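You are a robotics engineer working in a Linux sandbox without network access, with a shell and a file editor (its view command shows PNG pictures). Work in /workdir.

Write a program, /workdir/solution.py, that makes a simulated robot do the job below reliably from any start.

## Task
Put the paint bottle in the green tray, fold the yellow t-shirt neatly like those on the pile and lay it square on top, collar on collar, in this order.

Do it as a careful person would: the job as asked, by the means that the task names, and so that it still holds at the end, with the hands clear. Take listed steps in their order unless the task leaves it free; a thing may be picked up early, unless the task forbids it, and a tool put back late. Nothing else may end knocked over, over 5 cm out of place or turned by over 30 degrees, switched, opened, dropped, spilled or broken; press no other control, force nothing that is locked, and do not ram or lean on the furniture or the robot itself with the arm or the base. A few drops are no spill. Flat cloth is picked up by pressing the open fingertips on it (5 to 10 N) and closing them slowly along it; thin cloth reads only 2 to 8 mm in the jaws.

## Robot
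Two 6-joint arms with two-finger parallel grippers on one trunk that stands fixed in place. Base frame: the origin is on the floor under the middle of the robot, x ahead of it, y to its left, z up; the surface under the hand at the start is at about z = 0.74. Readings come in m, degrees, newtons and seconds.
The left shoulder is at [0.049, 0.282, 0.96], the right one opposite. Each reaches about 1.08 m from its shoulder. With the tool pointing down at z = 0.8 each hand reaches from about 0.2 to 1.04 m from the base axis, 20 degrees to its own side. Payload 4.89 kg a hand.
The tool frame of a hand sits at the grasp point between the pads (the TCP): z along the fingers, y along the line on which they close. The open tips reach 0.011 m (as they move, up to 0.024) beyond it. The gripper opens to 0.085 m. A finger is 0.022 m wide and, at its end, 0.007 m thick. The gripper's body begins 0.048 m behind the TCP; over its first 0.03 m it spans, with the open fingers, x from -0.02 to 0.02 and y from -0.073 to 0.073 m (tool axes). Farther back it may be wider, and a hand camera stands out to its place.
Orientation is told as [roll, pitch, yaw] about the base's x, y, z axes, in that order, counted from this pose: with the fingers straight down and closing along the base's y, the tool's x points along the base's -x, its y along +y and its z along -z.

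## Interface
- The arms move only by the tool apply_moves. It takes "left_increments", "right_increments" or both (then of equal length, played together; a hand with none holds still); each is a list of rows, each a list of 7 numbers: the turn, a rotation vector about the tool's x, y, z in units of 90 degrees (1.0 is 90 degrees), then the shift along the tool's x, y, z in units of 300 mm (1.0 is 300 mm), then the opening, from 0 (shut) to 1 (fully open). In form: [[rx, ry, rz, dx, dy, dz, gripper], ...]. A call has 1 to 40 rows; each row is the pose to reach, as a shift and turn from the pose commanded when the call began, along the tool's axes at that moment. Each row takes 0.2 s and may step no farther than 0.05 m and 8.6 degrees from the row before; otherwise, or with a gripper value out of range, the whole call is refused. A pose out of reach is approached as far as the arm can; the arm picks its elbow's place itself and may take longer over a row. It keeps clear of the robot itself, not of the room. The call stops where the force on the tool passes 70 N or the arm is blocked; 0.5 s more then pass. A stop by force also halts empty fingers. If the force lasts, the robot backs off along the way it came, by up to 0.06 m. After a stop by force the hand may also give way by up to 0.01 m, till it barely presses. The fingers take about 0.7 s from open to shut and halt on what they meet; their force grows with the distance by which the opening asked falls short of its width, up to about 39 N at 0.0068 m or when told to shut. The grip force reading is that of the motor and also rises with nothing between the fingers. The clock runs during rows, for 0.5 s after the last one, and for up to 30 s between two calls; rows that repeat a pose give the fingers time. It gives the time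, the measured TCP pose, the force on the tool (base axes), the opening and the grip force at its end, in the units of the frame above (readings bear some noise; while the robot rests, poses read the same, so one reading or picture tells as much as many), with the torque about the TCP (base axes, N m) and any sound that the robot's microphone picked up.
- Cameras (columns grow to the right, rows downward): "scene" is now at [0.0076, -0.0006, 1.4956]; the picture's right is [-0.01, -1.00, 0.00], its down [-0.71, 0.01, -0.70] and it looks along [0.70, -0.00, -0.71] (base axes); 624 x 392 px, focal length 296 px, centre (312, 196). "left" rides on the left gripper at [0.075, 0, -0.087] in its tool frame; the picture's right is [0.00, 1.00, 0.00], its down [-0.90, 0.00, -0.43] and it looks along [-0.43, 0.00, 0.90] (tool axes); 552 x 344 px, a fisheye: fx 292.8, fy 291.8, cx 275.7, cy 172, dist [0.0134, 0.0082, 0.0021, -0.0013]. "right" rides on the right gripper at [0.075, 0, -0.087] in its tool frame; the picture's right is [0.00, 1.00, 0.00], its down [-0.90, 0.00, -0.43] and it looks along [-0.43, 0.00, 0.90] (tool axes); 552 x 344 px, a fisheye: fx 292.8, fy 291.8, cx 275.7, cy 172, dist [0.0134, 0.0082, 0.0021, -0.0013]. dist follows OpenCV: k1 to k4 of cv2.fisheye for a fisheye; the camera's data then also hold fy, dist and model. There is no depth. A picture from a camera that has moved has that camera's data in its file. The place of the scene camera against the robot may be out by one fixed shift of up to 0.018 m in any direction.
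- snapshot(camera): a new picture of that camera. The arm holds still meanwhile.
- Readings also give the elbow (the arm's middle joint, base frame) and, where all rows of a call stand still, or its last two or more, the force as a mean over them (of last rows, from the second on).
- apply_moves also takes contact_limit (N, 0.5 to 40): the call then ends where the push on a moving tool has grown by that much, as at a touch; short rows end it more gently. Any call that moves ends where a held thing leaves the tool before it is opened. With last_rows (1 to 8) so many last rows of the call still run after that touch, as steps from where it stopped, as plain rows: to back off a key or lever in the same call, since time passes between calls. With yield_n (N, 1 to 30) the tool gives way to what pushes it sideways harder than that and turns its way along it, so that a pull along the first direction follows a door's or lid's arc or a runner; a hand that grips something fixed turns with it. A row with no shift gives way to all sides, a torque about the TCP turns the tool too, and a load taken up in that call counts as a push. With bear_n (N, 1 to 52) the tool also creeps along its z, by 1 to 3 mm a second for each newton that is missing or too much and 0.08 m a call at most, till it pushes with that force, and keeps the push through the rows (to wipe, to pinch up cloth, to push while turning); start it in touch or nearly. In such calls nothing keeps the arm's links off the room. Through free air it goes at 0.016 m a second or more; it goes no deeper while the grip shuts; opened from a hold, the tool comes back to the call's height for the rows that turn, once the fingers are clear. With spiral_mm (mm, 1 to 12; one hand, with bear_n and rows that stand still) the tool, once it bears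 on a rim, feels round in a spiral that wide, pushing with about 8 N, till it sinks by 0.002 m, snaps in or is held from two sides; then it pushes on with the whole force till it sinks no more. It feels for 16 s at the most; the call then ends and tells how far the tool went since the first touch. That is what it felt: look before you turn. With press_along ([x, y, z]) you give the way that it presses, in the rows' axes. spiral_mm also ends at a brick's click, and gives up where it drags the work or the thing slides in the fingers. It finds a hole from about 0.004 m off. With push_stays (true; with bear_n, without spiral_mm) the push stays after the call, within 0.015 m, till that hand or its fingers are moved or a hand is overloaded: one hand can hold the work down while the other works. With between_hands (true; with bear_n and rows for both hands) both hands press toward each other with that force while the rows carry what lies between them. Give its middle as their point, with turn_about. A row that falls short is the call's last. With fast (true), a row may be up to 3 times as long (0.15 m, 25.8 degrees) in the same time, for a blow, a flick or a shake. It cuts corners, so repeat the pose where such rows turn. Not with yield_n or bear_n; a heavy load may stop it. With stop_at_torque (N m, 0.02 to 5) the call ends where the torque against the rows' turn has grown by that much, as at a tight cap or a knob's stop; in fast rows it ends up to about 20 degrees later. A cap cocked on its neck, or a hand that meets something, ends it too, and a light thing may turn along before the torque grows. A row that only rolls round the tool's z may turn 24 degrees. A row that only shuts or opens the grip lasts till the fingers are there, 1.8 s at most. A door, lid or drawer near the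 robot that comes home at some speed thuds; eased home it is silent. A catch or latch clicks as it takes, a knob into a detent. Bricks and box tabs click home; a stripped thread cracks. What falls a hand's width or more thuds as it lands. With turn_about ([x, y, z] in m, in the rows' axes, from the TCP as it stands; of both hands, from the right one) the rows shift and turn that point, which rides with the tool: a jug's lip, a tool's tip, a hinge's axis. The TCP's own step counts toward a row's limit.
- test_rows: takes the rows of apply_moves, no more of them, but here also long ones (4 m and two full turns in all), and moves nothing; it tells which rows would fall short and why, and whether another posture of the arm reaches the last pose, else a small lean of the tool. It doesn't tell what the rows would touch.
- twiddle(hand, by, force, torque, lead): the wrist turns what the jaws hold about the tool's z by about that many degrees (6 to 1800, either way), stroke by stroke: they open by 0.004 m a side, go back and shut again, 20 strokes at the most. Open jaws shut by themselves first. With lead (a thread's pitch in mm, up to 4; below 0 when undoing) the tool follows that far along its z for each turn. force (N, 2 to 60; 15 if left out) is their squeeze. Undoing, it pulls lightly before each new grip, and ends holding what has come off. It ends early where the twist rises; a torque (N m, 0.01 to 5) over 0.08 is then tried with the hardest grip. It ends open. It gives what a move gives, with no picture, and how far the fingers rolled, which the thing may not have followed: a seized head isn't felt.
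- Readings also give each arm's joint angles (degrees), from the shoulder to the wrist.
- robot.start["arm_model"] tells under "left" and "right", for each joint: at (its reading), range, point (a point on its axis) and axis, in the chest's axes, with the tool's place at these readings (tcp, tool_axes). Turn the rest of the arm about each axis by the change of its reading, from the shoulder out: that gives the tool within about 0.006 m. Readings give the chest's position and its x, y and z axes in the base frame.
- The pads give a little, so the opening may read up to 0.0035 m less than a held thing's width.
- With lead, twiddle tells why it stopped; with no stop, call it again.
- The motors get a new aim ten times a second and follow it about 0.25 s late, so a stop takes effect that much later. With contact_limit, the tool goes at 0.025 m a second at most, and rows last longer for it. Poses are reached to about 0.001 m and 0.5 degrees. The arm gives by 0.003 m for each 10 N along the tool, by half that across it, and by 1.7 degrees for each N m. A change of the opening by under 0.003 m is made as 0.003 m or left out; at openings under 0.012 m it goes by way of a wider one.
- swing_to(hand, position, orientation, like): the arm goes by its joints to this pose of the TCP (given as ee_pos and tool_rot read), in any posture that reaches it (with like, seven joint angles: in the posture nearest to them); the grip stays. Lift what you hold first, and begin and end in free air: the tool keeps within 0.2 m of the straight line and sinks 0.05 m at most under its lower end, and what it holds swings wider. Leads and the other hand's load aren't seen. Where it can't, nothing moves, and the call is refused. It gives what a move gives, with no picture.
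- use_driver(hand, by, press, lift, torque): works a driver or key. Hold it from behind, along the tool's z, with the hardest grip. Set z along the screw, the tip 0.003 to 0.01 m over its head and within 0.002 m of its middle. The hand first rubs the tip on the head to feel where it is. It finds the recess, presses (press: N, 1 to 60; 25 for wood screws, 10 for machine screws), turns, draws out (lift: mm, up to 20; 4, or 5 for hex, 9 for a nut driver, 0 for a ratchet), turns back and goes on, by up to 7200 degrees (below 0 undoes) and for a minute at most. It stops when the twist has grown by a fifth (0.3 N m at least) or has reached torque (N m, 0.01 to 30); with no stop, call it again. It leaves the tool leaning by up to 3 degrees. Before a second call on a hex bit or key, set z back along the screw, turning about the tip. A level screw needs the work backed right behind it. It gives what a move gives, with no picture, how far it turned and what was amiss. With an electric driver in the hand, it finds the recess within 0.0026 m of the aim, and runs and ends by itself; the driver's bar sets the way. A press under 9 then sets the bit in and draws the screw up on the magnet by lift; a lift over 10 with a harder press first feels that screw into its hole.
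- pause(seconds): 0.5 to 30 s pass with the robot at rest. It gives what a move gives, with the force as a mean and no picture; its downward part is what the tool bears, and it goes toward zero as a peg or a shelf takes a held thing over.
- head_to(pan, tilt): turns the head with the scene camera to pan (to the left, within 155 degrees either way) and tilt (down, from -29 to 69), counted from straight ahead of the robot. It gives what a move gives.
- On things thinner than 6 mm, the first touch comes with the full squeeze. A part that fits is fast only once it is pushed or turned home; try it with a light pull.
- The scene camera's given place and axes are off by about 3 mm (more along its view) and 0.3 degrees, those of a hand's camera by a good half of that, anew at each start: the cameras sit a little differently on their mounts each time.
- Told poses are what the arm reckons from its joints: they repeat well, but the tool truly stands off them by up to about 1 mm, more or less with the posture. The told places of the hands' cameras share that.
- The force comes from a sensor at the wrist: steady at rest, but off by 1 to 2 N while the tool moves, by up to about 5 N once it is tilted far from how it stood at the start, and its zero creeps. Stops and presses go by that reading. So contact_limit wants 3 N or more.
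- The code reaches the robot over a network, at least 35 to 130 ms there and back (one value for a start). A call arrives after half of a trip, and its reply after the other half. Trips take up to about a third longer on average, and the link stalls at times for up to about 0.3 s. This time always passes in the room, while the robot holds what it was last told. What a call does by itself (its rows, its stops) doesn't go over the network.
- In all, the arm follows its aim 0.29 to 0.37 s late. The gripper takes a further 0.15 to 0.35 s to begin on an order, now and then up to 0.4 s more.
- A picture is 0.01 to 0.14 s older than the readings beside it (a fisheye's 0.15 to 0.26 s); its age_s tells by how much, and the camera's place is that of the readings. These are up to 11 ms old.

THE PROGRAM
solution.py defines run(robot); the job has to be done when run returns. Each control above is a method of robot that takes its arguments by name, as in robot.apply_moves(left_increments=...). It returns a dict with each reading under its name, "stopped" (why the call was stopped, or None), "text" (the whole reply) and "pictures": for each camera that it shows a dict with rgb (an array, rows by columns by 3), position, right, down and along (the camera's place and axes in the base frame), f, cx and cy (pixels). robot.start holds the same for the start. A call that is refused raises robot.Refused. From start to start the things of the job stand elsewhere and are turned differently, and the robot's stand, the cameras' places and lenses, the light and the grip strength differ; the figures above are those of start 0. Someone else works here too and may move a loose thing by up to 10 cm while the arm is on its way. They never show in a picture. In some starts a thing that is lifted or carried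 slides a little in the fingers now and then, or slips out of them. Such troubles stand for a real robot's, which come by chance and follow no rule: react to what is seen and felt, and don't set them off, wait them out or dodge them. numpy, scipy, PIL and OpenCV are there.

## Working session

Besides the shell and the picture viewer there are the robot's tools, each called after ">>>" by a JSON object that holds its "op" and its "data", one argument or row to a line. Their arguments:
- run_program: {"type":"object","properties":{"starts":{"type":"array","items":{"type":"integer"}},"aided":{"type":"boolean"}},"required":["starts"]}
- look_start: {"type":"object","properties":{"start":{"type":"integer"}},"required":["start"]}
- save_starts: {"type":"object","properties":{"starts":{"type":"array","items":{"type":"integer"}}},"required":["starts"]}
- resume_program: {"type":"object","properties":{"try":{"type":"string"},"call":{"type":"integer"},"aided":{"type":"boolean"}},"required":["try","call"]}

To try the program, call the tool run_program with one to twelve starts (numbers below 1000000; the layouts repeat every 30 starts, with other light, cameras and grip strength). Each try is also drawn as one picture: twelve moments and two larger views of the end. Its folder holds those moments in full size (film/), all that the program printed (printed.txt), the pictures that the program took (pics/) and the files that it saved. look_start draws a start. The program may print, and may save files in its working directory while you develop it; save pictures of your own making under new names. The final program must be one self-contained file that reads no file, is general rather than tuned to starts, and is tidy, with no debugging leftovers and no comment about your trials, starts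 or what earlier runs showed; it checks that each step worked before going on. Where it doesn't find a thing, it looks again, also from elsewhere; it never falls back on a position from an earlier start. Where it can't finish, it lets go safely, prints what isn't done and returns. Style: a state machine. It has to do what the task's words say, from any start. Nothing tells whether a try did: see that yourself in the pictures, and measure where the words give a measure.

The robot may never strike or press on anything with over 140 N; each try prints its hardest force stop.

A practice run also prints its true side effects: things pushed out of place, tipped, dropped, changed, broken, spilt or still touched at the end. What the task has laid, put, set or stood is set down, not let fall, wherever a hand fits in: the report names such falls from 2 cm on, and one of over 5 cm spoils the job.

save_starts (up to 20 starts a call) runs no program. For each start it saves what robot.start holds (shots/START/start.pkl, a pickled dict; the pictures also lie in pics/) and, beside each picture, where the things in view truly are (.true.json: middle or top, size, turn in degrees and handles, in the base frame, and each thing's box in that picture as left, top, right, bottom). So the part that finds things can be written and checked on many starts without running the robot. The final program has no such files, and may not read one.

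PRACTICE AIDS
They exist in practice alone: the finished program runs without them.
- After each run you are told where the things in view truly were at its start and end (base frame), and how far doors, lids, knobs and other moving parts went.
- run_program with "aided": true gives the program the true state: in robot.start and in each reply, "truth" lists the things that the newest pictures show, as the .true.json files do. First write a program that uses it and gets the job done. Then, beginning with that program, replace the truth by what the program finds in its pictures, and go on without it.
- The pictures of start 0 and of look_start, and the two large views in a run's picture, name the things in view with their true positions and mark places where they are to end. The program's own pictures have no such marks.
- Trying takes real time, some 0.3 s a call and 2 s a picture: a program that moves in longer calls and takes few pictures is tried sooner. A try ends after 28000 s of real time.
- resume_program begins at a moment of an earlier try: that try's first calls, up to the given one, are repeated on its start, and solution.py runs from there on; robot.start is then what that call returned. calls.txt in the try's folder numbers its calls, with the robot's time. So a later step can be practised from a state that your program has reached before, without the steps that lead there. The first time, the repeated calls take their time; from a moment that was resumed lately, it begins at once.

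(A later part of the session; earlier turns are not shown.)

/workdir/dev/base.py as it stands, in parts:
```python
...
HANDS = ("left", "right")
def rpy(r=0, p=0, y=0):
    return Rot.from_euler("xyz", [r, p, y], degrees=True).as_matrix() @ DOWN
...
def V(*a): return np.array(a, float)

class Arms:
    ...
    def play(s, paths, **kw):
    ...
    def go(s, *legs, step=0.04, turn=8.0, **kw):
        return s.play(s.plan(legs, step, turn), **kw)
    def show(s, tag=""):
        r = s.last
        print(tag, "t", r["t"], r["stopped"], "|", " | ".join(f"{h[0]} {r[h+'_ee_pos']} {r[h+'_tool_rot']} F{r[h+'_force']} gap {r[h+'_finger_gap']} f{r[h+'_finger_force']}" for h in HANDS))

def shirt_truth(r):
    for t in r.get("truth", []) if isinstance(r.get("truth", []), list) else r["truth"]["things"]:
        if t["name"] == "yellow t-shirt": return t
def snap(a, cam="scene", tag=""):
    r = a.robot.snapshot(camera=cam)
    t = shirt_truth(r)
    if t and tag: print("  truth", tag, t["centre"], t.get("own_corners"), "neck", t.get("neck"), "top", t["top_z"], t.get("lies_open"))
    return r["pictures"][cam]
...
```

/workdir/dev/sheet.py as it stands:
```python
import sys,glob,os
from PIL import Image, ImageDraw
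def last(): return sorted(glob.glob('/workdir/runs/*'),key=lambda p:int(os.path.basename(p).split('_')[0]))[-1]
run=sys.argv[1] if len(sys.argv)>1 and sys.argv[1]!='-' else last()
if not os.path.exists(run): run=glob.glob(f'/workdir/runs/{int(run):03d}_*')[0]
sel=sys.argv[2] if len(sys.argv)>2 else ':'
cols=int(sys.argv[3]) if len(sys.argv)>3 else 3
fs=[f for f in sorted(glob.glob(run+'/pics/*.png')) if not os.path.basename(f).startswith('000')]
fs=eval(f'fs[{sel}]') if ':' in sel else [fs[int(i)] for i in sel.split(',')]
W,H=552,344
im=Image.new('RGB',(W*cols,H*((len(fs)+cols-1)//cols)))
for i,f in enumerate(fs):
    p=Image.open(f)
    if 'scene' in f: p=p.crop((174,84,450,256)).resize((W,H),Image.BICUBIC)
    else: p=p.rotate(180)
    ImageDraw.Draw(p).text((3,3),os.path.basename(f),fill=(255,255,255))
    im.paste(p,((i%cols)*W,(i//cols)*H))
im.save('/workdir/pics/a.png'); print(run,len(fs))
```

View /workdir/pics/a.png

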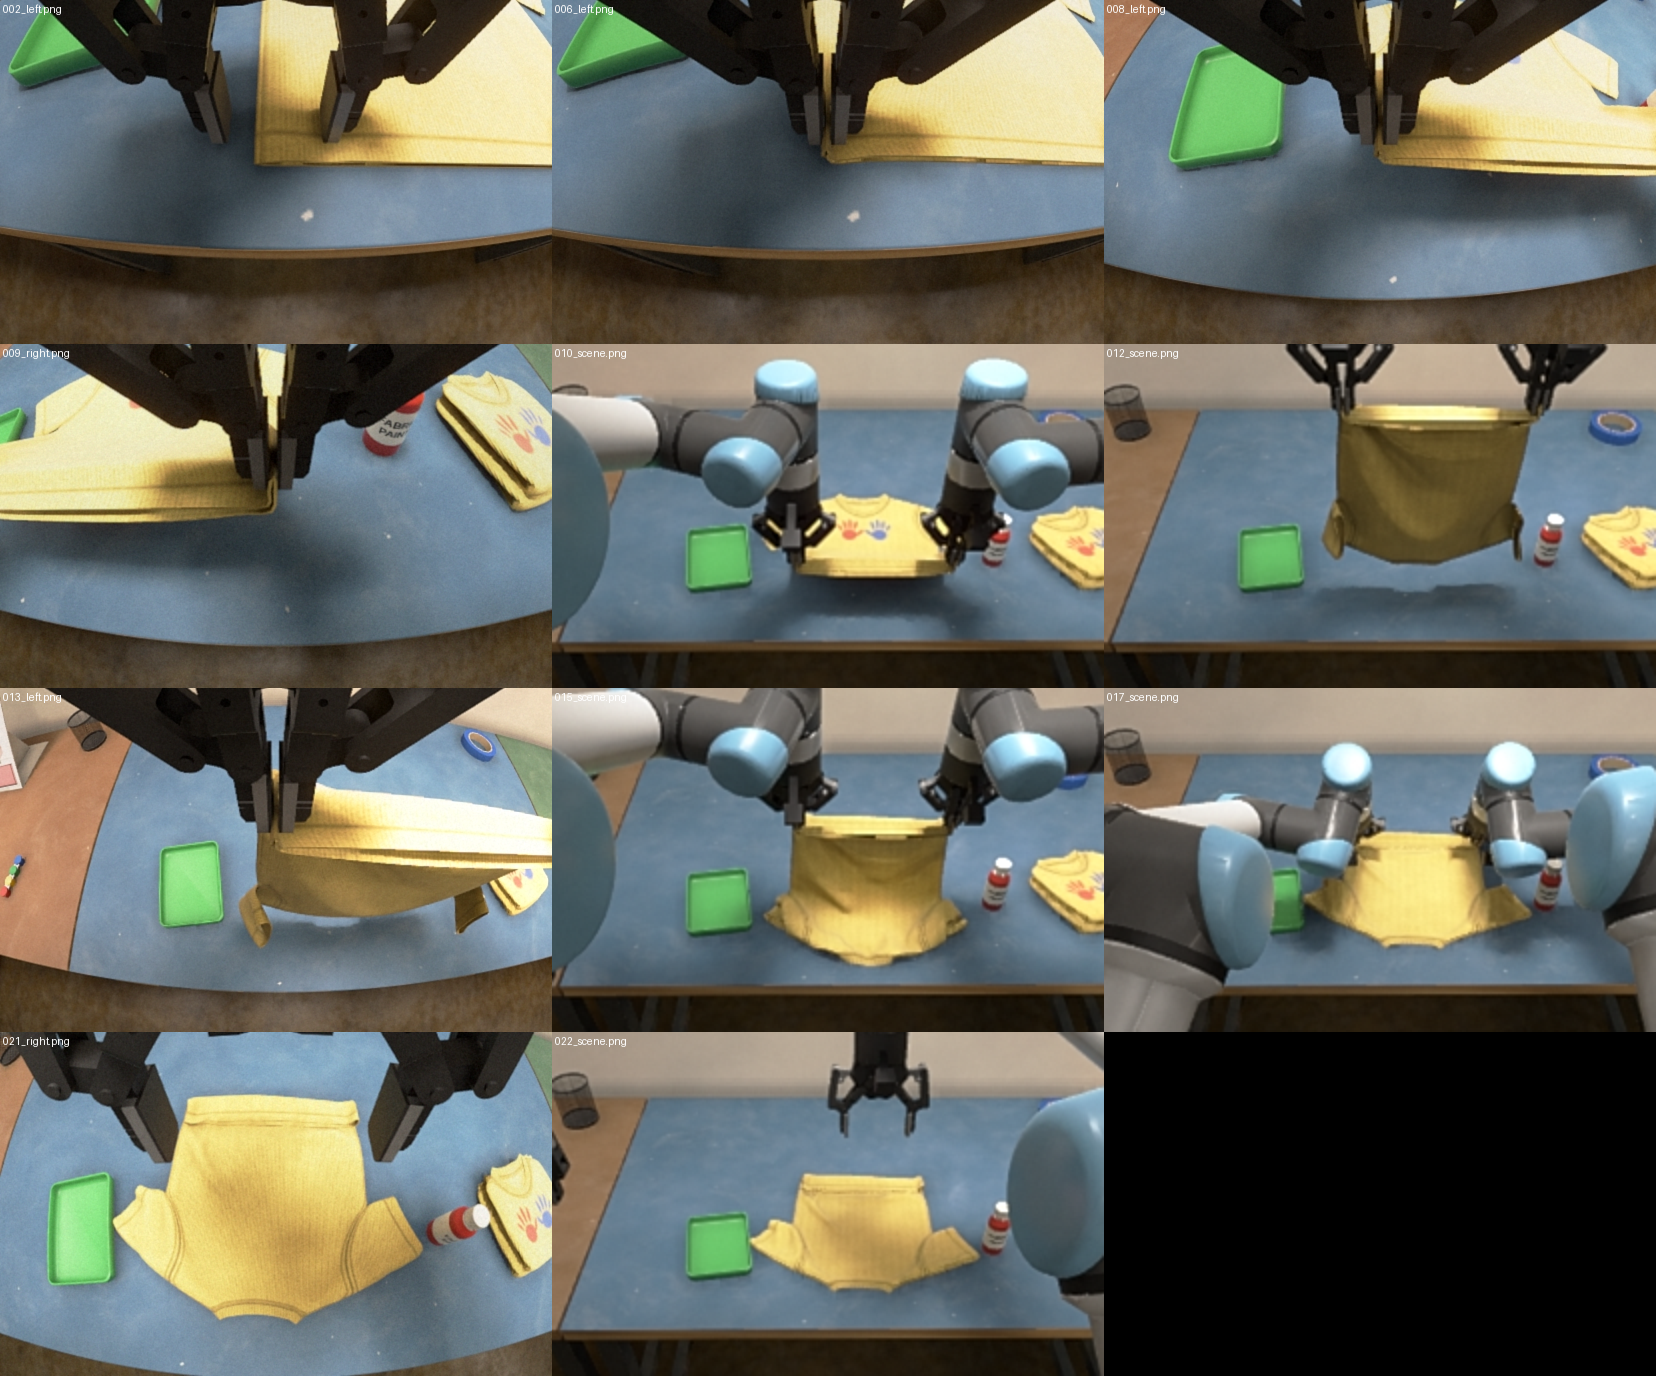

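```bash
cd /workdir; cat >> dev/base.py <<'E'

UP = V(0, 0, 1)
def unit(v):
    v = np.asarray(v, float); return v / np.linalg.norm(v)
def heading(deg): return V(np.cos(np.radians(deg)), np.sin(np.radians(deg)), 0)
def pose(yaw, lean=0.0, toward=0.0):
    return Rot.from_rotvec(np.radians(lean) * np.cross(heading(toward), UP)).as_matrix() @ rpy(0, 0, yaw)
def project(pic, P):
    d = np.asarray(P, float) - np.array(pic["position"])
    x, y, z = d @ np.array(pic["right"]), d @ np.array(pic["down"]), d @ np.array(pic["along"])
    if pic.get("model") == "fisheye":
        r = np.hypot(x, y) + 1e-12; t = np.arctan2(r, z); k = pic["dist"]
        td = t * (1 + k[0] * t**2 + k[1] * t**4 + k[2] * t**6 + k[3] * t**8)
        return np.stack([pic["cx"] + pic["f"] * td * x / r, pic["cy"] + pic["fy"] * td * y / r], -1)
    return np.stack([pic["cx"] + pic["f"] * x / z, pic["cy"] + pic["f"] * y / z], -1)
def ortho(pic, z, x0, x1, y0, y1, res=0.001):
    X, Y = np.meshgrid(np.arange(x1, x0, -res), np.arange(y1, y0, -res), indexing="ij")
    uv = project(pic, np.stack([X, Y, np.full_like(X, z)], -1)).astype(np.float32)
    return cv2.remap(np.ascontiguousarray(pic["rgb"]), uv[..., 0] - 0.5, uv[..., 1] - 0.5, cv2.INTER_LINEAR)
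BASE = {"left": V(0.06, 0.42, 0.96), "right": V(0.06, -0.42, 0.96)}
SIDE = {"left": 1, "right": -1}
def arm_points(h, p, R):
    z = R[:, 2]; W = p - 0.242 * z; d = W - BASE[h]
    az = np.arctan2(d[1], d[0]) + SIDE[h] * np.arcsin(min(1, 0.134 / np.hypot(d[0], d[1])))
    e = V(np.cos(az), np.sin(az), 0); n = np.cross(UP, e)
    a = unit(np.cross(z, n))
    W2 = W - 0.1 * a; W1 = W2 + SIDE[h] * 0.134 * n
    return W, W2, W1
def stretch(h, p, R):
    return np.linalg.norm(arm_points(h, p, R)[2] - BASE[h])
E
cat > dev/ov.py <<'E'
import sys,json,glob
sys.path.insert(0,'/workdir/dev')
from base import *
from PIL import Image
def load(f):
    d=json.load(open(f[:-4]+'.json')); d['rgb']=np.array(Image.open(f).convert('RGB')); return d
def grid(im,x1,y1,res,step=0.05):
    im=im.copy(); H,W=im.shape[:2]
    for x in np.arange(0.4,1.3,step):
        r=int(round((x1-x)/res))
        if 0<=r<H:
            im[r,::4]=(0,0,0); cv2.putText(im,f'{x:.2f}',(0,r-2),0,0.35,(255,255,255),1)
    for y in np.arange(-0.8,0.6,step):
        c=int(round((y1-y)/res))
        if 0<=c<W:
            im[::4,c]=(0,0,0); cv2.putText(im,f'{y:.2f}',(c+1,10),0,0.3,(255,255,255),1)
    return im
def view(fs,z=0.744,b=(0.55,1.05,-0.35,0.2),res=0.001,cols=3,out='/workdir/pics/o.png'):
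    ims=[]
    for f in fs:
        im=grid(ortho(load(f),z,*b,res),b[1],b[3],res); cv2.putText(im,'/'.join(f.split('/')[-3::2]),(40,im.shape[0]-5),0,0.45,(255,255,255),1); ims.append(im)
    while len(ims)%cols and len(ims)>cols: ims.append(ims[0]*0)
    Image.fromarray(np.vstack([np.hstack(ims[i:i+cols]) for i in range(0,len(ims),cols)])).save(out)
E
python3 - <<'E'
import sys; sys.path.insert(0,'/workdir/dev')
from ov import *
print(stretch('right',V(0.7852,-0.0958,1.0075),rpy(0,17.8,0)),stretch('right',V(0.881,-0.0819,0.8935),rpy(0.4,4.8,0)), arm_points('left',V(0.5853, 0.2434, 1.0759),rpy()))
a=grid(ortho(load('/workdir/runs/003_start0/pics/002_right.png'),0.744,0.53,1.03,-0.32,0.28,0.0007),1.03,0.28,0.0007)
b=grid(ortho(load('/workdir/start0/pics/000_right.png'.replace('start0','shots/0')),0.779,0.53,1.03,-0.65,-0.3,0.0007),1.03,-0.3,0.0007)
Image.fromarray(np.hstack([a,b])).save('/workdir/pics/o.png')
E
```

```text
0.8167193617147155 0.8170485054850064 (array([0.5853, 0.2434, 1.3179]), array([0.48562066, 0.25140185, 1.3179    ]), array([0.49634314, 0.38497216, 1.3179    ]))
```

View /workdir/pics/o.png

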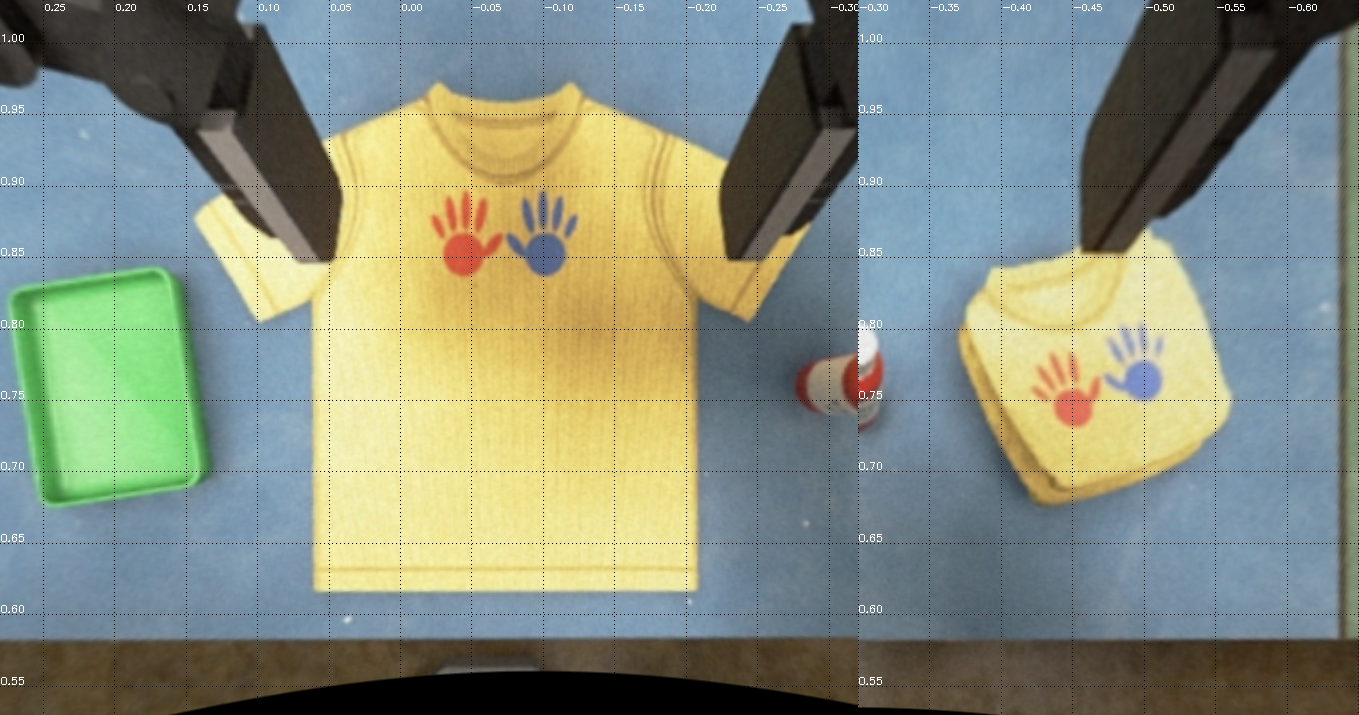

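```bash
cd /workdir; cat > dev/ops.py <<'E'
import os
TZ = 0.74
TIP = 0.024
def at(tip, R, gap=0.0):
    """TCP for the finger ends' middle over xy with their lowest edge at z."""
    p = np.asarray(tip, float) - TIP * R[:, 2]
    p[2] += 0.011 * abs(R[2, 0]) + (0.007 + gap / 2) * abs(R[2, 1])
    return p
def things(r, name):
    tr = r["truth"] if isinstance(r["truth"], list) else r["truth"]["things"]
    return [t for t in tr if t["name"] == name]
def azim(h, p):
    d = np.asarray(p)[:2] - BASE[h][:2]; return np.degrees(np.arctan2(d[1], d[0]))
def bottle(a):
    b = V(*things(a.robot.start, "paint bottle")[0]["centre"]); t = V(*things(a.robot.start, "green tray")[0]["centre"])
    b[2] = 0.805; t[2] = 0.811
    h = "right"; lean = 25
    R1 = pose(azim(h, b), lean, azim(h, b)); R2 = pose(azim(h, t), lean, azim(h, t))
    a.go({h: (b - 0.12 * R1[:, 2], R1, 1), "left": (V(0.55, 0.45, 1.0), rpy(), 0.6)}, {h: (b, None, None)}, {h: (None, None, 0)}, {h: (None, None, 0)})
    a.go({h: (b + 0.04 * UP, None, None)}, {h: (t + 0.035 * UP, R2, None)}, {h: (t + 0.01 * UP, R2, None)}, {h: (t - 0.002 * UP, R2, None)}, {h: (None, None, 0.8)}, {h: (None, None, 0.8)}, {h: (t - 0.1 * R2[:, 2], None, None)}); a.show("bottle")
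def grab(a, spec, w=0.042, force=6, via=()):
    """spec: hand -> (edge point, inward dir, bite, R). The inner finger stays put."""
    c = {h: V(E[0], E[1], TZ + 0.003) + n * (b - w / 2) for h, (E, n, b, R) in spec.items()}
    a.go(*via, {h: (at(c[h] + 0.05 * UP, spec[h][3]), spec[h][3], w / 0.085) for h in spec}, {h: (at(c[h] + 0.012 * UP, spec[h][3]), None, None) for h in spec}, {h: (at(c[h], spec[h][3]), None, None) for h in spec})
    a.play({h: [(a.p[h], a.R[h], a.g[h])] * 3 for h in spec}, bear_n=force); a.show("pressed")
    N = 7
    a.play({h: [(a.p[h] + spec[h][1] * (w - 0.004) / 2 * min(1, (k + 1) / N) + spec[h][1] * 0.0002 * k, a.R[h], a.g[h] * max(0, 1 - (k + 1) / N)) for k in range(N + 2)] for h in spec}, bear_n=force); a.show("pinched")
def tip_of(a, h): return a.p[h] + TIP * a.R[h][:, 2]
def let_go(a, back, w=0.035, up=0.06):
    """back: hand -> direction in which the hand shifts while opening."""
    p = dict(a.p)
    a.go(*[{h: (p[h] + back[h] * w / 2 * k / 3 + 0.001 * k * UP, None, w / 0.085 * k / 3) for h in back} for k in (1, 2, 3)],
         {h: (p[h] + back[h] * w / 2 + 0.005 * UP, None, None) for h in back},{h: (p[h] + back[h] * w / 2 + 0.008 * UP, None, None) for h in back}, {h: (p[h] + back[h] * w / 2 + up * UP, None, None) for h in back}, step=0.025)
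def arc(h, P, Q, height, yaw0, yaw1, lean0, lean1, n=10):
    legs = []
    for k in range(1, n + 1):
        f = k / n; c = (1 - np.cos(np.pi * f)) / 2
        t = P + (Q - P) * c + UP * height * np.sin(np.pi * f)
        l = np.asarray(lean0) * (1 - f) + np.asarray(lean1) * f
        R = pose(yaw0 + (yaw1 - yaw0) * f, np.hypot(*l), np.degrees(np.arctan2(l[1], l[0])))
        legs.append({h: (at(t, R), R, None)})
    return legs
PARK = {"left": (V(0.62, 0.36, 0.98), rpy(), 0.5), "right": (V(0.62, -0.45, 0.98), rpy(), 0.5)}
def look(a, tag, x=0.8, y=-0.06):
    a.go({"left": PARK["left"], "right": (V(x, y, 0.96), rpy(0, 5, 0), 1)}, step=0.048)
    return snap(a, "right", tag)
E
cat > dev/p3.py <<'E'
def run(robot):
    a = Arms(robot); print(os.getcwd())
    var = 0 if abs(robot.start["pictures"]["scene"]["f"] - 295.9) < 0.05 else 1
    print("variant", var)
    t0 = time.time()
    bottle(a); print("real", time.time() - t0)
    yc = -0.075; x0 = 0.616
    if var == 0:
        y0 = {"left": -135, "right": 135}; y1 = {"left": -45, "right": 45}
        spec = {h: (V(x0, yc + SIDE[h] * 0.135, 0), unit([1, -SIDE[h], 0]), 0.024, pose(y0[h])) for h in HANDS}
    else:
        y0 = y1 = {"left": -90, "right": 90}
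        spec = {h: (V(x0, yc + SIDE[h] * 0.12, 0), V(1, 0, 0), 0.016, pose(y0[h])) for h in HANDS}
    grab(a, spec, via=[{"right": (V(0.65, -0.2, 0.92), rpy(), 0.5)}]); print("real", time.time() - t0)
    snap(a, "left", "pinched")
    T = {h: tip_of(a, h) for h in HANDS}
    ys = {h: T[h][1] - SIDE[h] * 0.002 for h in HANDS}
    def both(x, z, f, lean=0):
        out = {}
        for h in HANDS:
            R = pose(y0[h] + (y1[h] - y0[h]) * f, lean, 0)
            out[h] = (at(V(x, ys[h], z), R), R, None)
        return out
    a.go(both(0.66, 0.83, 0.15), both(0.66, 1.0, 0.4), both(0.62, 1.11, 0.5), both(0.59, 1.11, 0.5), step=0.03); a.show("hang")
    snap(a, "scene", "hang"); print("real", time.time() - t0)
    a.go(both(0.61, 1.075, 0.5), both(0.65, 1.045, 0.5), both(0.80, 0.90, 0.6, 15), both(0.92, 0.78, 0.9, 30), both(0.945, 0.745, 1, 30), step=0.025); a.show("laid")
    snap(a, "scene", "laid"); print("real", time.time() - t0)
    if var == 0:
        for h in HANDS:
            s = SIDE[h]
            P = V(0.945, ys[h], 0.745); Q = V(0.945, yc + s * 0.045, 0.75)
            a.go(*arc(h, P, Q, 0.03, y1[h], -y1[h], (30, 0), (30, 0))); a.show("corner")
            snap(a, h, "corner")
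            let_go(a, {h: unit([0, 0, 1]) * 0})
            snap(a, h, "released")
            a.go({h: (a.p[h] + V(-0.1, s * 0.2, 0.05), pose(0), None)})
    else:
        let_go(a, {h: V(0, 0, 0) for h in HANDS})
    look(a, "flipped"); print("real", time.time() - t0)
    tr = shirt_truth(snap(a, "scene", "s"))
    hem = np.array(tr["own_corners"][:2]); mid = hem.mean(0)
    for h in HANDS:
        s = SIDE[h]; o = "left" if h == "right" else "right"
        S = max((V(*c) for c in tr["own_corners"][2:]), key=lambda c: s * c[1])
        E = S + V(0.03, -s * 0.012, 0)
        n = unit([-0.5, -s * 0.87, 0]); yaw = -s * 30
        grab(a, {h: (E, n, 0.016, pose(yaw))}, via=[{o: PARK[o], h: (V(E[0], E[1], 0.92), pose(yaw), 0.5)}])
        P = tip_of(a, h); P[2] = 0.745
        Q = V(P[0], 2 * (mid[1] + s * 0.076) - P[1], 0.752)
        a.go(*arc(h, P, Q, 0.07, yaw, -yaw, (0, 0), (0, 0), 12)); a.show("sleeve")
        let_go(a, {h: V(0, 0, 0)})
        a.go({h: (a.p[h] + V(0, 0, 0.1), pose(0), 1)})
        snap(a, h, "sleeve"); print("real", time.time() - t0)
        if var == 1:
            C = max(hem, key=lambda c: s * c[1]); E = V(C[0] - 0.02, C[1], 0)
            grab(a, {h: (E, V(0, -s, 0), 0.014, pose(0, 30, 0))})
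            P = tip_of(a, h); P[2] = 0.745
            Q = V(P[0], 2 * (mid[1] + s * 0.076) - P[1], 0.75)
            a.go(*arc(h, P, Q, 0.035, 0, 0, (30, 0), (30, 0), 8)); a.show("corner")
            let_go(a, {h: V(0, 0, 0)})
            snap(a, h, "corner")
    look(a, "sides"); snap(a); print("real", time.time() - t0)
E
cat dev/base.py dev/ops.py dev/p3.py > solution.py
```

```text
(no output)
```

>>> {"op": "run_program", "data": {
  "starts": [0,30],
  "aided": true
}}

```text
start 0: the program crashed; ended at 53 s after 23 calls; force stops 0; side effects: none; picture: runs/005_start0/film.png
truly, at the start (base frame, m): paint bottle middle [0.759, -0.299, 0.79], turned -88.0 degrees; green tray inside top [0.759, 0.193, 0.744], turned -81.0 degrees; yellow t-shirt middle [0.799, -0.075, 0.742], its own corners (two of the hem, then the upper outer ends) [[0.616, 0.06, 0.742], [0.616, -0.21, 0.745], [0.886, -0.285, 0.743], [0.887, 0.134, 0.743]], the middle of its top edge [0.96, -0.075, 0.742], 100% lying open; green tray middle [0.759, 0.193, 0.75], turned -81.0 degrees; folded yellow t-shirt middle [0.785, -0.473, 0.77], turned -68.0 degrees; folded yellow t-shirt middle [0.78, -0.466, 0.75], turned -71.0 degrees
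truly, at the end (base frame, m): paint bottle middle [0.758, 0.194, 0.794], turned -57.0 degrees; green tray inside top [0.759, 0.193, 0.744], turned -81.0 degrees; yellow t-shirt middle [0.795, -0.08, 0.746], its own corners (two of the hem, then the upper outer ends) [[0.966, -0.025, 0.754], [0.94, -0.12, 0.779], [0.736, -0.269, 0.747], [0.739, 0.11, 0.746]], the middle of its top edge [0.632, -0.079, 0.742], 79% lying open; green tray middle [0.759, 0.193, 0.75], turned -81.0 degrees; paint pot strip middle [0.76, 0.65, 0.748], turned -12.0 degrees
-0.5, 0.0, 0.3] gap 0.0021 f38.9
  truth hang [0.585, -0.086, 0.938] [[0.589, 0.042, 1.108], [0.591, -0.189, 1.114], [0.544, -0.235, 0.841], [0.543, 0.069, 0.83]] neck [0.591, -0.094, 0.78] top 1.122 0.14
real 113.02359104156494
laid t 29.8 None | l [0.9323, 0.0405, 0.7702] [22.5, -20.6, -49.4] F[-0.6, -1.2, 2.1] gap 0.0016 f38.7 | r [0.9323, -0.1908, 0.7685] [-22.1, -20.7, 49.0] F[-0.3, -0.9, 1.3] gap 0.0021 f38.8
  truth laid [0.784, -0.081, 0.744] [[0.943, 0.041, 0.749], [0.943, -0.189, 0.753], [0.696, -0.285, 0.747], [0.712, 0.114, 0.741]] neck [0.624, -0.08, 0.742] top 0.763 1.0
real 152.81803011894226
corner t 34.6 None | l [0.932, -0.0308, 0.7746] [-22.0, -20.9, 48.8] F[-0.6, 0.2, 2.4] gap 0.0016 f38.8 | r [0.9322, -0.1908, 0.7685] [-22.1, -20.6, 49.0] F[-0.2, -1.2, 0.9] gap 0.0021 f38.9
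  truth corner [0.79, -0.088, 0.745] [[0.943, -0.031, 0.753], [0.943, -0.188, 0.754], [0.696, -0.285, 0.747], [0.739, 0.11, 0.746]] neck [0.629, -0.076, 0.742] top 0.765 0.9
  truth released [0.79, -0.088, 0.745] [[0.963, -0.021, 0.754], [0.943, -0.188, 0.753], [0.696, -0.285, 0.747], [0.739, 0.11, 0.745]] neck [0.629, -0.076, 0.742] top 0.769 0.91
corner t 45.0 None | l [0.8332, 0.1683, 0.8843] [0.3, -0.1, -0.3] F[0.7, -0.9, 0.7] gap 0.0347 f0.0 | r [0.9329, -0.1193, 0.7756] [21.9, -20.7, -48.9] F[-0.9, -1.9, 3.6] gap 0.0021 f39.1
  truth corner [0.797, -0.079, 0.746] [[0.965, -0.018, 0.754], [0.945, -0.122, 0.761], [0.736, -0.269, 0.748], [0.739, 0.11, 0.746]] neck [0.632, -0.079, 0.742] top 0.77 0.79
  truth released [0.795, -0.08, 0.746] [[0.966, -0.025, 0.754], [0.941, -0.121, 0.779], [0.736, -0.269, 0.747], [0.739, 0.11, 0.746]] neck [0.632, -0.079, 0.742] top 0.782 0.79
  truth flipped [0.795, -0.08, 0.746] [[0.966, -0.025, 0.754], [0.94, -0.12, 0.779], [0.736, -0.269, 0.747], [0.739, 0.11, 0.746]] neck [0.632, -0.079, 0.742] top 0.783 0.79
real 289.9342646598816
  truth s [0.795, -0.08, 0.746] [[0.966, -0.025, 0.754], [0.94, -0.12, 0.779], [0.736, -0.269, 0.747], [0.739, 0.11, 0.746]] neck [0.632, -0.079, 0.742] top 0.783 0.79
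Traceback (most recent call last):
  File "solution.py", line 193, in run
    hem = np.array(tr["own_corners"][:2]); mid = hem.mean(0)
                   ~~^^^^^^^^^^^^^^^
TypeError: 'NoneType' object is not subscriptable

start 30: the program crashed; ended at 34 s after 14 calls; force stops 0; side effects: none; picture: runs/005_start30/film.png
truly, at the start (base frame, m): paint bottle middle [0.759, -0.298, 0.79], turned -88.0 degrees; green tray inside top [0.759, 0.193, 0.744], turned -81.0 degrees; yellow t-shirt middle [0.799, -0.075, 0.742], its own corners (two of the hem, then the upper outer ends) [[0.616, 0.06, 0.742], [0.617, -0.209, 0.745], [0.886, -0.284, 0.743], [0.886, 0.134, 0.743]], the middle of its top edge [0.96, -0.075, 0.742], 100% lying open; folded yellow t-shirt middle [0.785, -0.473, 0.77], turned -68.0 degrees; folded yellow t-shirt middle [0.78, -0.466, 0.75], turned -71.0 degrees; green tray middle [0.759, 0.193, 0.75], turned -81.0 degrees
truly, at the end (base frame, m): paint bottle middle [0.759, 0.193, 0.794], turned -57.0 degrees; green tray inside top [0.759, 0.193, 0.744], turned -81.0 degrees; yellow t-shirt middle [0.788, -0.076, 0.745], its own corners (two of the hem, then the upper outer ends) [[0.961, 0.054, 0.748], [0.962, -0.202, 0.748], [0.69, -0.264, 0.746], [0.688, 0.081, 0.742]], the middle of its top edge [0.628, -0.074, 0.742], 96% lying open; green tray middle [0.759, 0.193, 0.75], turned -81.0 degrees; paint pot strip middle [0.76, 0.65, 0.748], turned -12.0 degrees
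/workdir/runs/005_start30
variant 1
bottle t 9.9 None | l [0.55, 0.4495, 0.9998] [0.1, -0.2, -0.1] F[0.4, 0.3, -0.4] gap 0.0508 f0.0 | r [0.7267, 0.1644, 0.902] [-0.1, -25.2, 41.2] F[0.3, 0.0, -0.8] gap 0.0684 f0.0
real 14.94271969795227
pressed t 16.5 None | l [0.6116, 0.0448, 0.7638] [0.3, 0.1, -89.8] F[-0.8, 0.8, 5.6] gap 0.0419 f0.6 | r [0.6112, -0.1952, 0.7639] [-0.3, 0.1, 90.0] F[0.2, -0.3, 6.4] gap 0.0432 f0.9
pinched t 18.9 None | l [0.6308, 0.0443, 0.7662] [0.2, -0.1, -90.2] F[-0.2, -1.6, 4.7] gap 0.0023 f26.8 | r [0.6309, -0.1949, 0.7661] [0.1, -0.2, 90.0] F[-1.9, -0.3, 7.0] gap 0.0016 f27.1
real 54.34725761413574
  truth pinched [0.796, -0.075, 0.742] [[0.631, 0.059, 0.744], [0.631, -0.205, 0.748], [0.883, -0.284, 0.743], [0.883, 0.134, 0.743]] neck [0.956, -0.075, 0.742] top 0.753 1.0
hang t 22.8 None | l [0.5922, 0.0422, 1.1309] [-0.2, -0.1, -89.7] F[0.1, -0.1, -0.4] gap 0.0023 f26.9 | r [0.5904, -0.1919, 1.1309] [0.1, 0.3, 90.0] F[1.1, -0.2, 0.0] gap 0.0016 f27.0
  truth hang [0.591, -0.074, 0.934] [[0.592, 0.057, 1.109], [0.59, -0.202, 1.113], [0.569, -0.229, 0.824], [0.58, 0.08, 0.827]] neck [0.583, -0.072, 0.773] top 1.115 0.14
real 89.4210877418518
laid t 28.1 None | l [0.9337, 0.0437, 0.7666] [29.9, 0.1, -89.8] F[-1.5, -1.3, 1.8] gap 0.002 f27.1 | r [0.9335, -0.1929, 0.7679] [-30.1, 0.1, 90.0] F[-0.3, -0.6, 2.8] gap 0.0016 f26.6
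  truth laid [0.788, -0.076, 0.745] [[0.945, 0.058, 0.748], [0.943, -0.204, 0.752], [0.69, -0.264, 0.746], [0.688, 0.081, 0.742]] neck [0.628, -0.074, 0.742] top 0.776 0.92
real 130.88255548477173
  truth flipped [0.788, -0.076, 0.745] [[0.961, 0.054, 0.748], [0.962, -0.202, 0.748], [0.69, -0.264, 0.746], [0.688, 0.081, 0.742]] neck [0.628, -0.074, 0.742] top 0.776 0.96
real 149.29880905151367
  truth s [0.788, -0.076, 0.745] [[0.961, 0.054, 0.748], [0.962, -0.202, 0.748], [0.69, -0.264, 0.746], [0.688, 0.081, 0.742]] neck [0.628, -0.074, 0.742] top 0.776 0.96
Traceback (most recent call last):
  File "solution.py", line 193, in run
    hem = np.array(tr["own_corners"][:2]); mid = hem.mean(0)
                   ~~^^^^^^^^^^^^^^^
TypeError: 'NoneType' object is not subscriptable
```

```bash
cd /workdir; ls runs
```

```text
003_start0
004_start0
005_start0
005_start30
```

```bash
cd /workdir; python3 dev/sheet.py runs/005_start30 :-1 4; cp pics/a.png pics/b.png; python3 dev/sheet.py runs/005_start0 :-1 4; python3 -c "
from PIL import Image
a=Image.open('pics/a.png');b=Image.open('pics/b.png')
im=Image.new('RGB',(a.width,a.height+b.height)); im.paste(a,(0,0)); im.paste(b,(0,a.height)); im.resize((im.width*4//5,im.height*4//5),Image.LANCZOS).save('pics/a.png')"; head -8 runs/005_start0/printed.txt
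```

```text
runs/005_start30 4
runs/005_start0 8
/workdir/runs/005_start0
variant 0
bottle t 10.2 None | l [0.5497, 0.4501, 0.9999] [0.0, 0.1, -0.1] F[-0.2, -0.4, 0.8] gap 0.0513 f0.1 | r [0.7268, 0.1656, 0.9013] [0.0, -25.0, 41.1] F[-1.1, -0.5, 0.0] gap 0.0683 f0.1
real 18.585142374038696
pressed t 17.9 None | l [0.6175, 0.0581, 0.7643] [0.0, 0.0, -134.8] F[-1.4, -0.8, 4.3] gap 0.0423 f0.7 | r [0.6186, -0.2069, 0.7636] [-0.2, 0.0, 134.9] F[-0.2, 0.3, 6.3] gap 0.0423 f0.6
pinched t 20.4 None | l [0.6327, 0.0432, 0.7664] [0.2, -0.2, -134.8] F[-1.4, 1.1, 4.9] gap 0.0016 f38.6 | r [0.6328, -0.1933, 0.7657] [-0.2, 0.2, 135.0] F[-1.0, -2.3, 6.5] gap 0.0021 f38.7
real 68.48278999328613
  truth pinched [0.794, -0.075, 0.742] [[0.634, 0.044, 0.743], [0.631, -0.192, 0.748], [0.883, -0.283, 0.743], [0.882, 0.133, 0.743]] neck [0.954, -0.075, 0.742] top 0.756 1.0
```

View /workdir/pics/a.png

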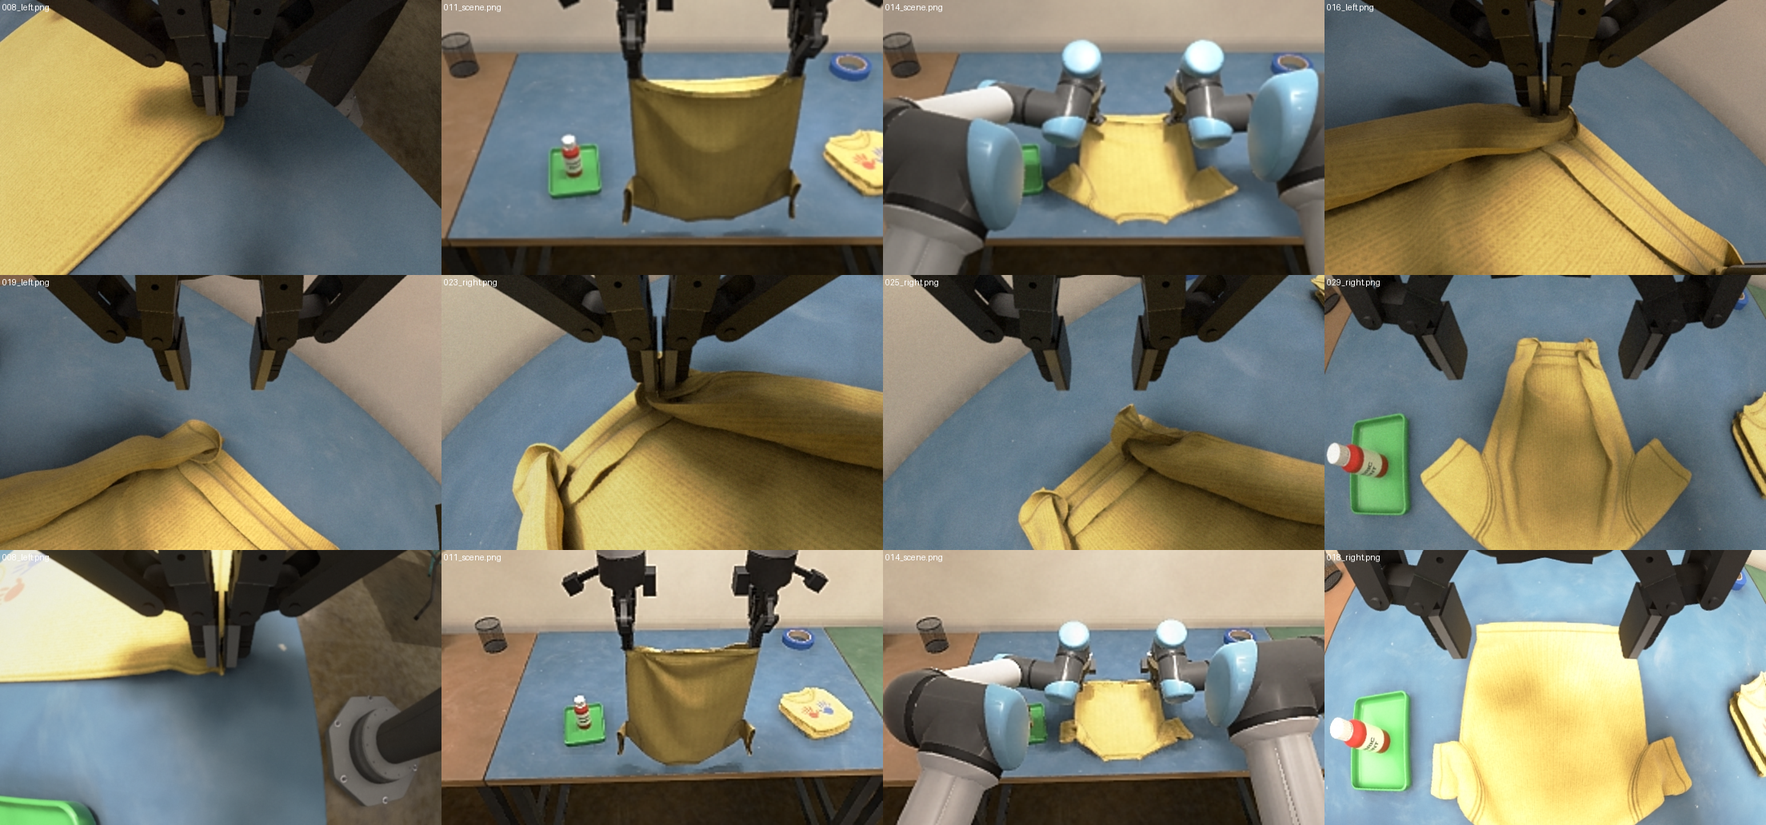

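```bash
cd /workdir
cat > dev/p4.py <<'E'
def leaned(yaw, l):
    return pose(yaw, np.hypot(*l), np.degrees(np.arctan2(l[1], l[0])))
def hand(tip, yaw, l):
    R = leaned(yaw, l); return (at(tip, R), R, None)
def lv(lean, toward): return heading(toward)[:2] * lean
def truth(a, cam="right", tag="t"):
    r = a.robot.snapshot(camera=cam); t = shirt_truth(r)
    print("  truth", tag, t["centre"], t.get("own_corners"), "neck", t.get("neck"), "top", t["top_z"], t.get("lies_open")); return t
def side_grab(a, C, S, bite, ax=V(1, 0, 0), first=False):
    """C hem corner, S the sleeve's upper outer corner (right side)."""
    lat = np.cross(UP, ax); th = np.degrees(np.arctan2(ax[1], ax[0]))
    Eh = C + 0.018 * ax
    Es = S + 0.022 * (-0.87 * ax + 0.49 * lat)
    ys = th - 15
    spec = {"left": (Eh, lat, bite, pose(th, 25, th)), "right": (Es, heading(ys + 90), bite + 0.002, pose(ys, 12, ys))}
    via = [{"right": (V(Es[0], Es[1], 0.92), spec["right"][3], 0.5)}, {"left": (V(Eh[0] - 0.03, Eh[1], 0.88), spec["left"][3], 0.5)}]
    grab(a, spec, via=via)
    return {"left": (th, lv(25, th)), "right": (ys, lv(12, ys))}
LEAN = {"left": lv(38, -35), "right": lv(28, 18)}
def blend(o, h, f, yaw):
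    return o[h][0] + (yaw - o[h][0]) * f, o[h][1] + (LEAN[h] - o[h][1]) * f
def run(robot):
    a = Arms(robot); var = int(os.getcwd().split("start")[-1]) // 30
    t0 = time.time()
    tr = shirt_truth(robot.start); x0 = tr["own_corners"][0][0]; yc = tr["centre"][1]
    bottle(a)
    bite = [0.014, 0.014, 0.018][var]
    o = side_grab(a, V(x0, yc - 0.135, 0), V(x0 + 0.266, yc - 0.215, 0), bite)
    T = {h: tip_of(a, h) for h in HANDS}; v = {h: yc - T[h][1] for h in HANDS}; print(T, v)
    dv = v["right"] - v["left"]
    y2 = yc; X = {h: T[h][0] for h in HANDS}; X["right"] -= 0.003
    def both(y, z, ang, f, yaw=0):
        d = dv * V(0, -np.cos(np.radians(ang)), np.sin(np.radians(ang)))
        return {"left": hand(V(X["left"], y, z), *blend(o, "left", f, 0)), "right": hand(V(X["right"], y, z) + d, *blend(o, "right", f, yaw))}
    sh = 0.215 + v["left"]; drag = [0.03, 0.06, 0.03][var]
    yt = y2 - 0.215 - drag
    a.go(both(T["left"][1], TZ + 0.05, 45, 0.3), both(T["left"][1], TZ + 0.12, 80, 0.6), both(yt + 0.02, TZ + sh - 0.03, 90, 1), both(yt - 0.01, TZ + sh + 0.02, 90, 1), step=0.03); a.show("hang")
    snap(a, "scene", "hang")
    F = 0.076; r = {h: v[h] - F for h in HANDS}
    def folded(ang, sgn, yf, flat=0.85):
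        out = {}
        for h in HANDS:
            t = np.radians(ang); f = ang / 180
            rr = r[h] - 0.008 * f
            out[h] = hand(V(X[h], yf + sgn * rr * np.cos(t), TZ + 0.003 + 0.009 * f + rr * np.sin(t) * flat), *blend(o, h, 1, 0))
        return out
    a.go(both(yt + 0.01, TZ + sh, 90, 1), both(yt + 0.06, TZ + sh - 0.04, 90, 1), both(y2 - 0.07, TZ + v["left"] + 0.08, 95, 1), step=0.025)
    snap(a, "scene", "half")
    a.go(folded(65, 1, y2 + F), step=0.025); a.show("apex")
    snap(a, "scene", "apex")
    a.go(*[folded(k, 1, y2 + F) for k in range(75, 181, 15)], step=0.025); a.show("fold1")
    let_go(a, {h: V(0, -1, 0) for h in HANDS})
    a.go({"left": (a.p["left"] + V(-0.08, 0.05, 0.05), None, None)}, {"left": PARK["left"]}, step=0.048)
    a.go({"right": (V(x0 + 0.2, yc, 0.96), rpy(0, -5, 0), 1)}, step=0.048)
    tr = truth(a, "right", "one"); print("real", time.time() - t0)
    C = min((V(*c) for c in tr["own_corners"][:2]), key=lambda c: c[1]); S = min((V(*c) for c in tr["own_corners"][2:]), key=lambda c: c[1])
    N = V(*tr["neck"]); ym = {"left": C[1] + 0.135, "right": N[1]}
    o = side_grab(a, C, S + V(-0.004, -0.005, 0), bite)
    T = {h: tip_of(a, h) for h in HANDS}; r = {h: ym[h] - F - T[h][1] for h in HANDS}; X = {h: T[h][0] for h in HANDS}; print(T, r)
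    def folded2(ang, flat=0.85):
        out = {}
        for h in HANDS:
            t = np.radians(ang); f = ang / 180
            rr = r[h] - 0.010 * f
            out[h] = hand(V(X[h], ym[h] - F - rr * np.cos(t), TZ + 0.003 + 0.012 * f + rr * np.sin(t) * flat), *blend(o, h, f, 15))
        return out
    a.go(*[folded2(k) for k in range(15, 181, 15)], step=0.025); a.show("fold2")
    let_go(a, {h: V(0, 1, 0) for h in HANDS})
    a.go({"left": (a.p["left"] + V(-0.08, 0.05, 0.05), None, None)}, {"left": PARK["left"]}, step=0.048)
    a.go({"right": (V(x0 + 0.2, yc, 0.96), rpy(0, -5, 0), 1)}, step=0.048)
    tr = truth(a, "right", "two"); print("real", time.time() - t0)
E
cat dev/base.py dev/ops.py dev/p4.py > solution.py
```

```text
(no output)
```

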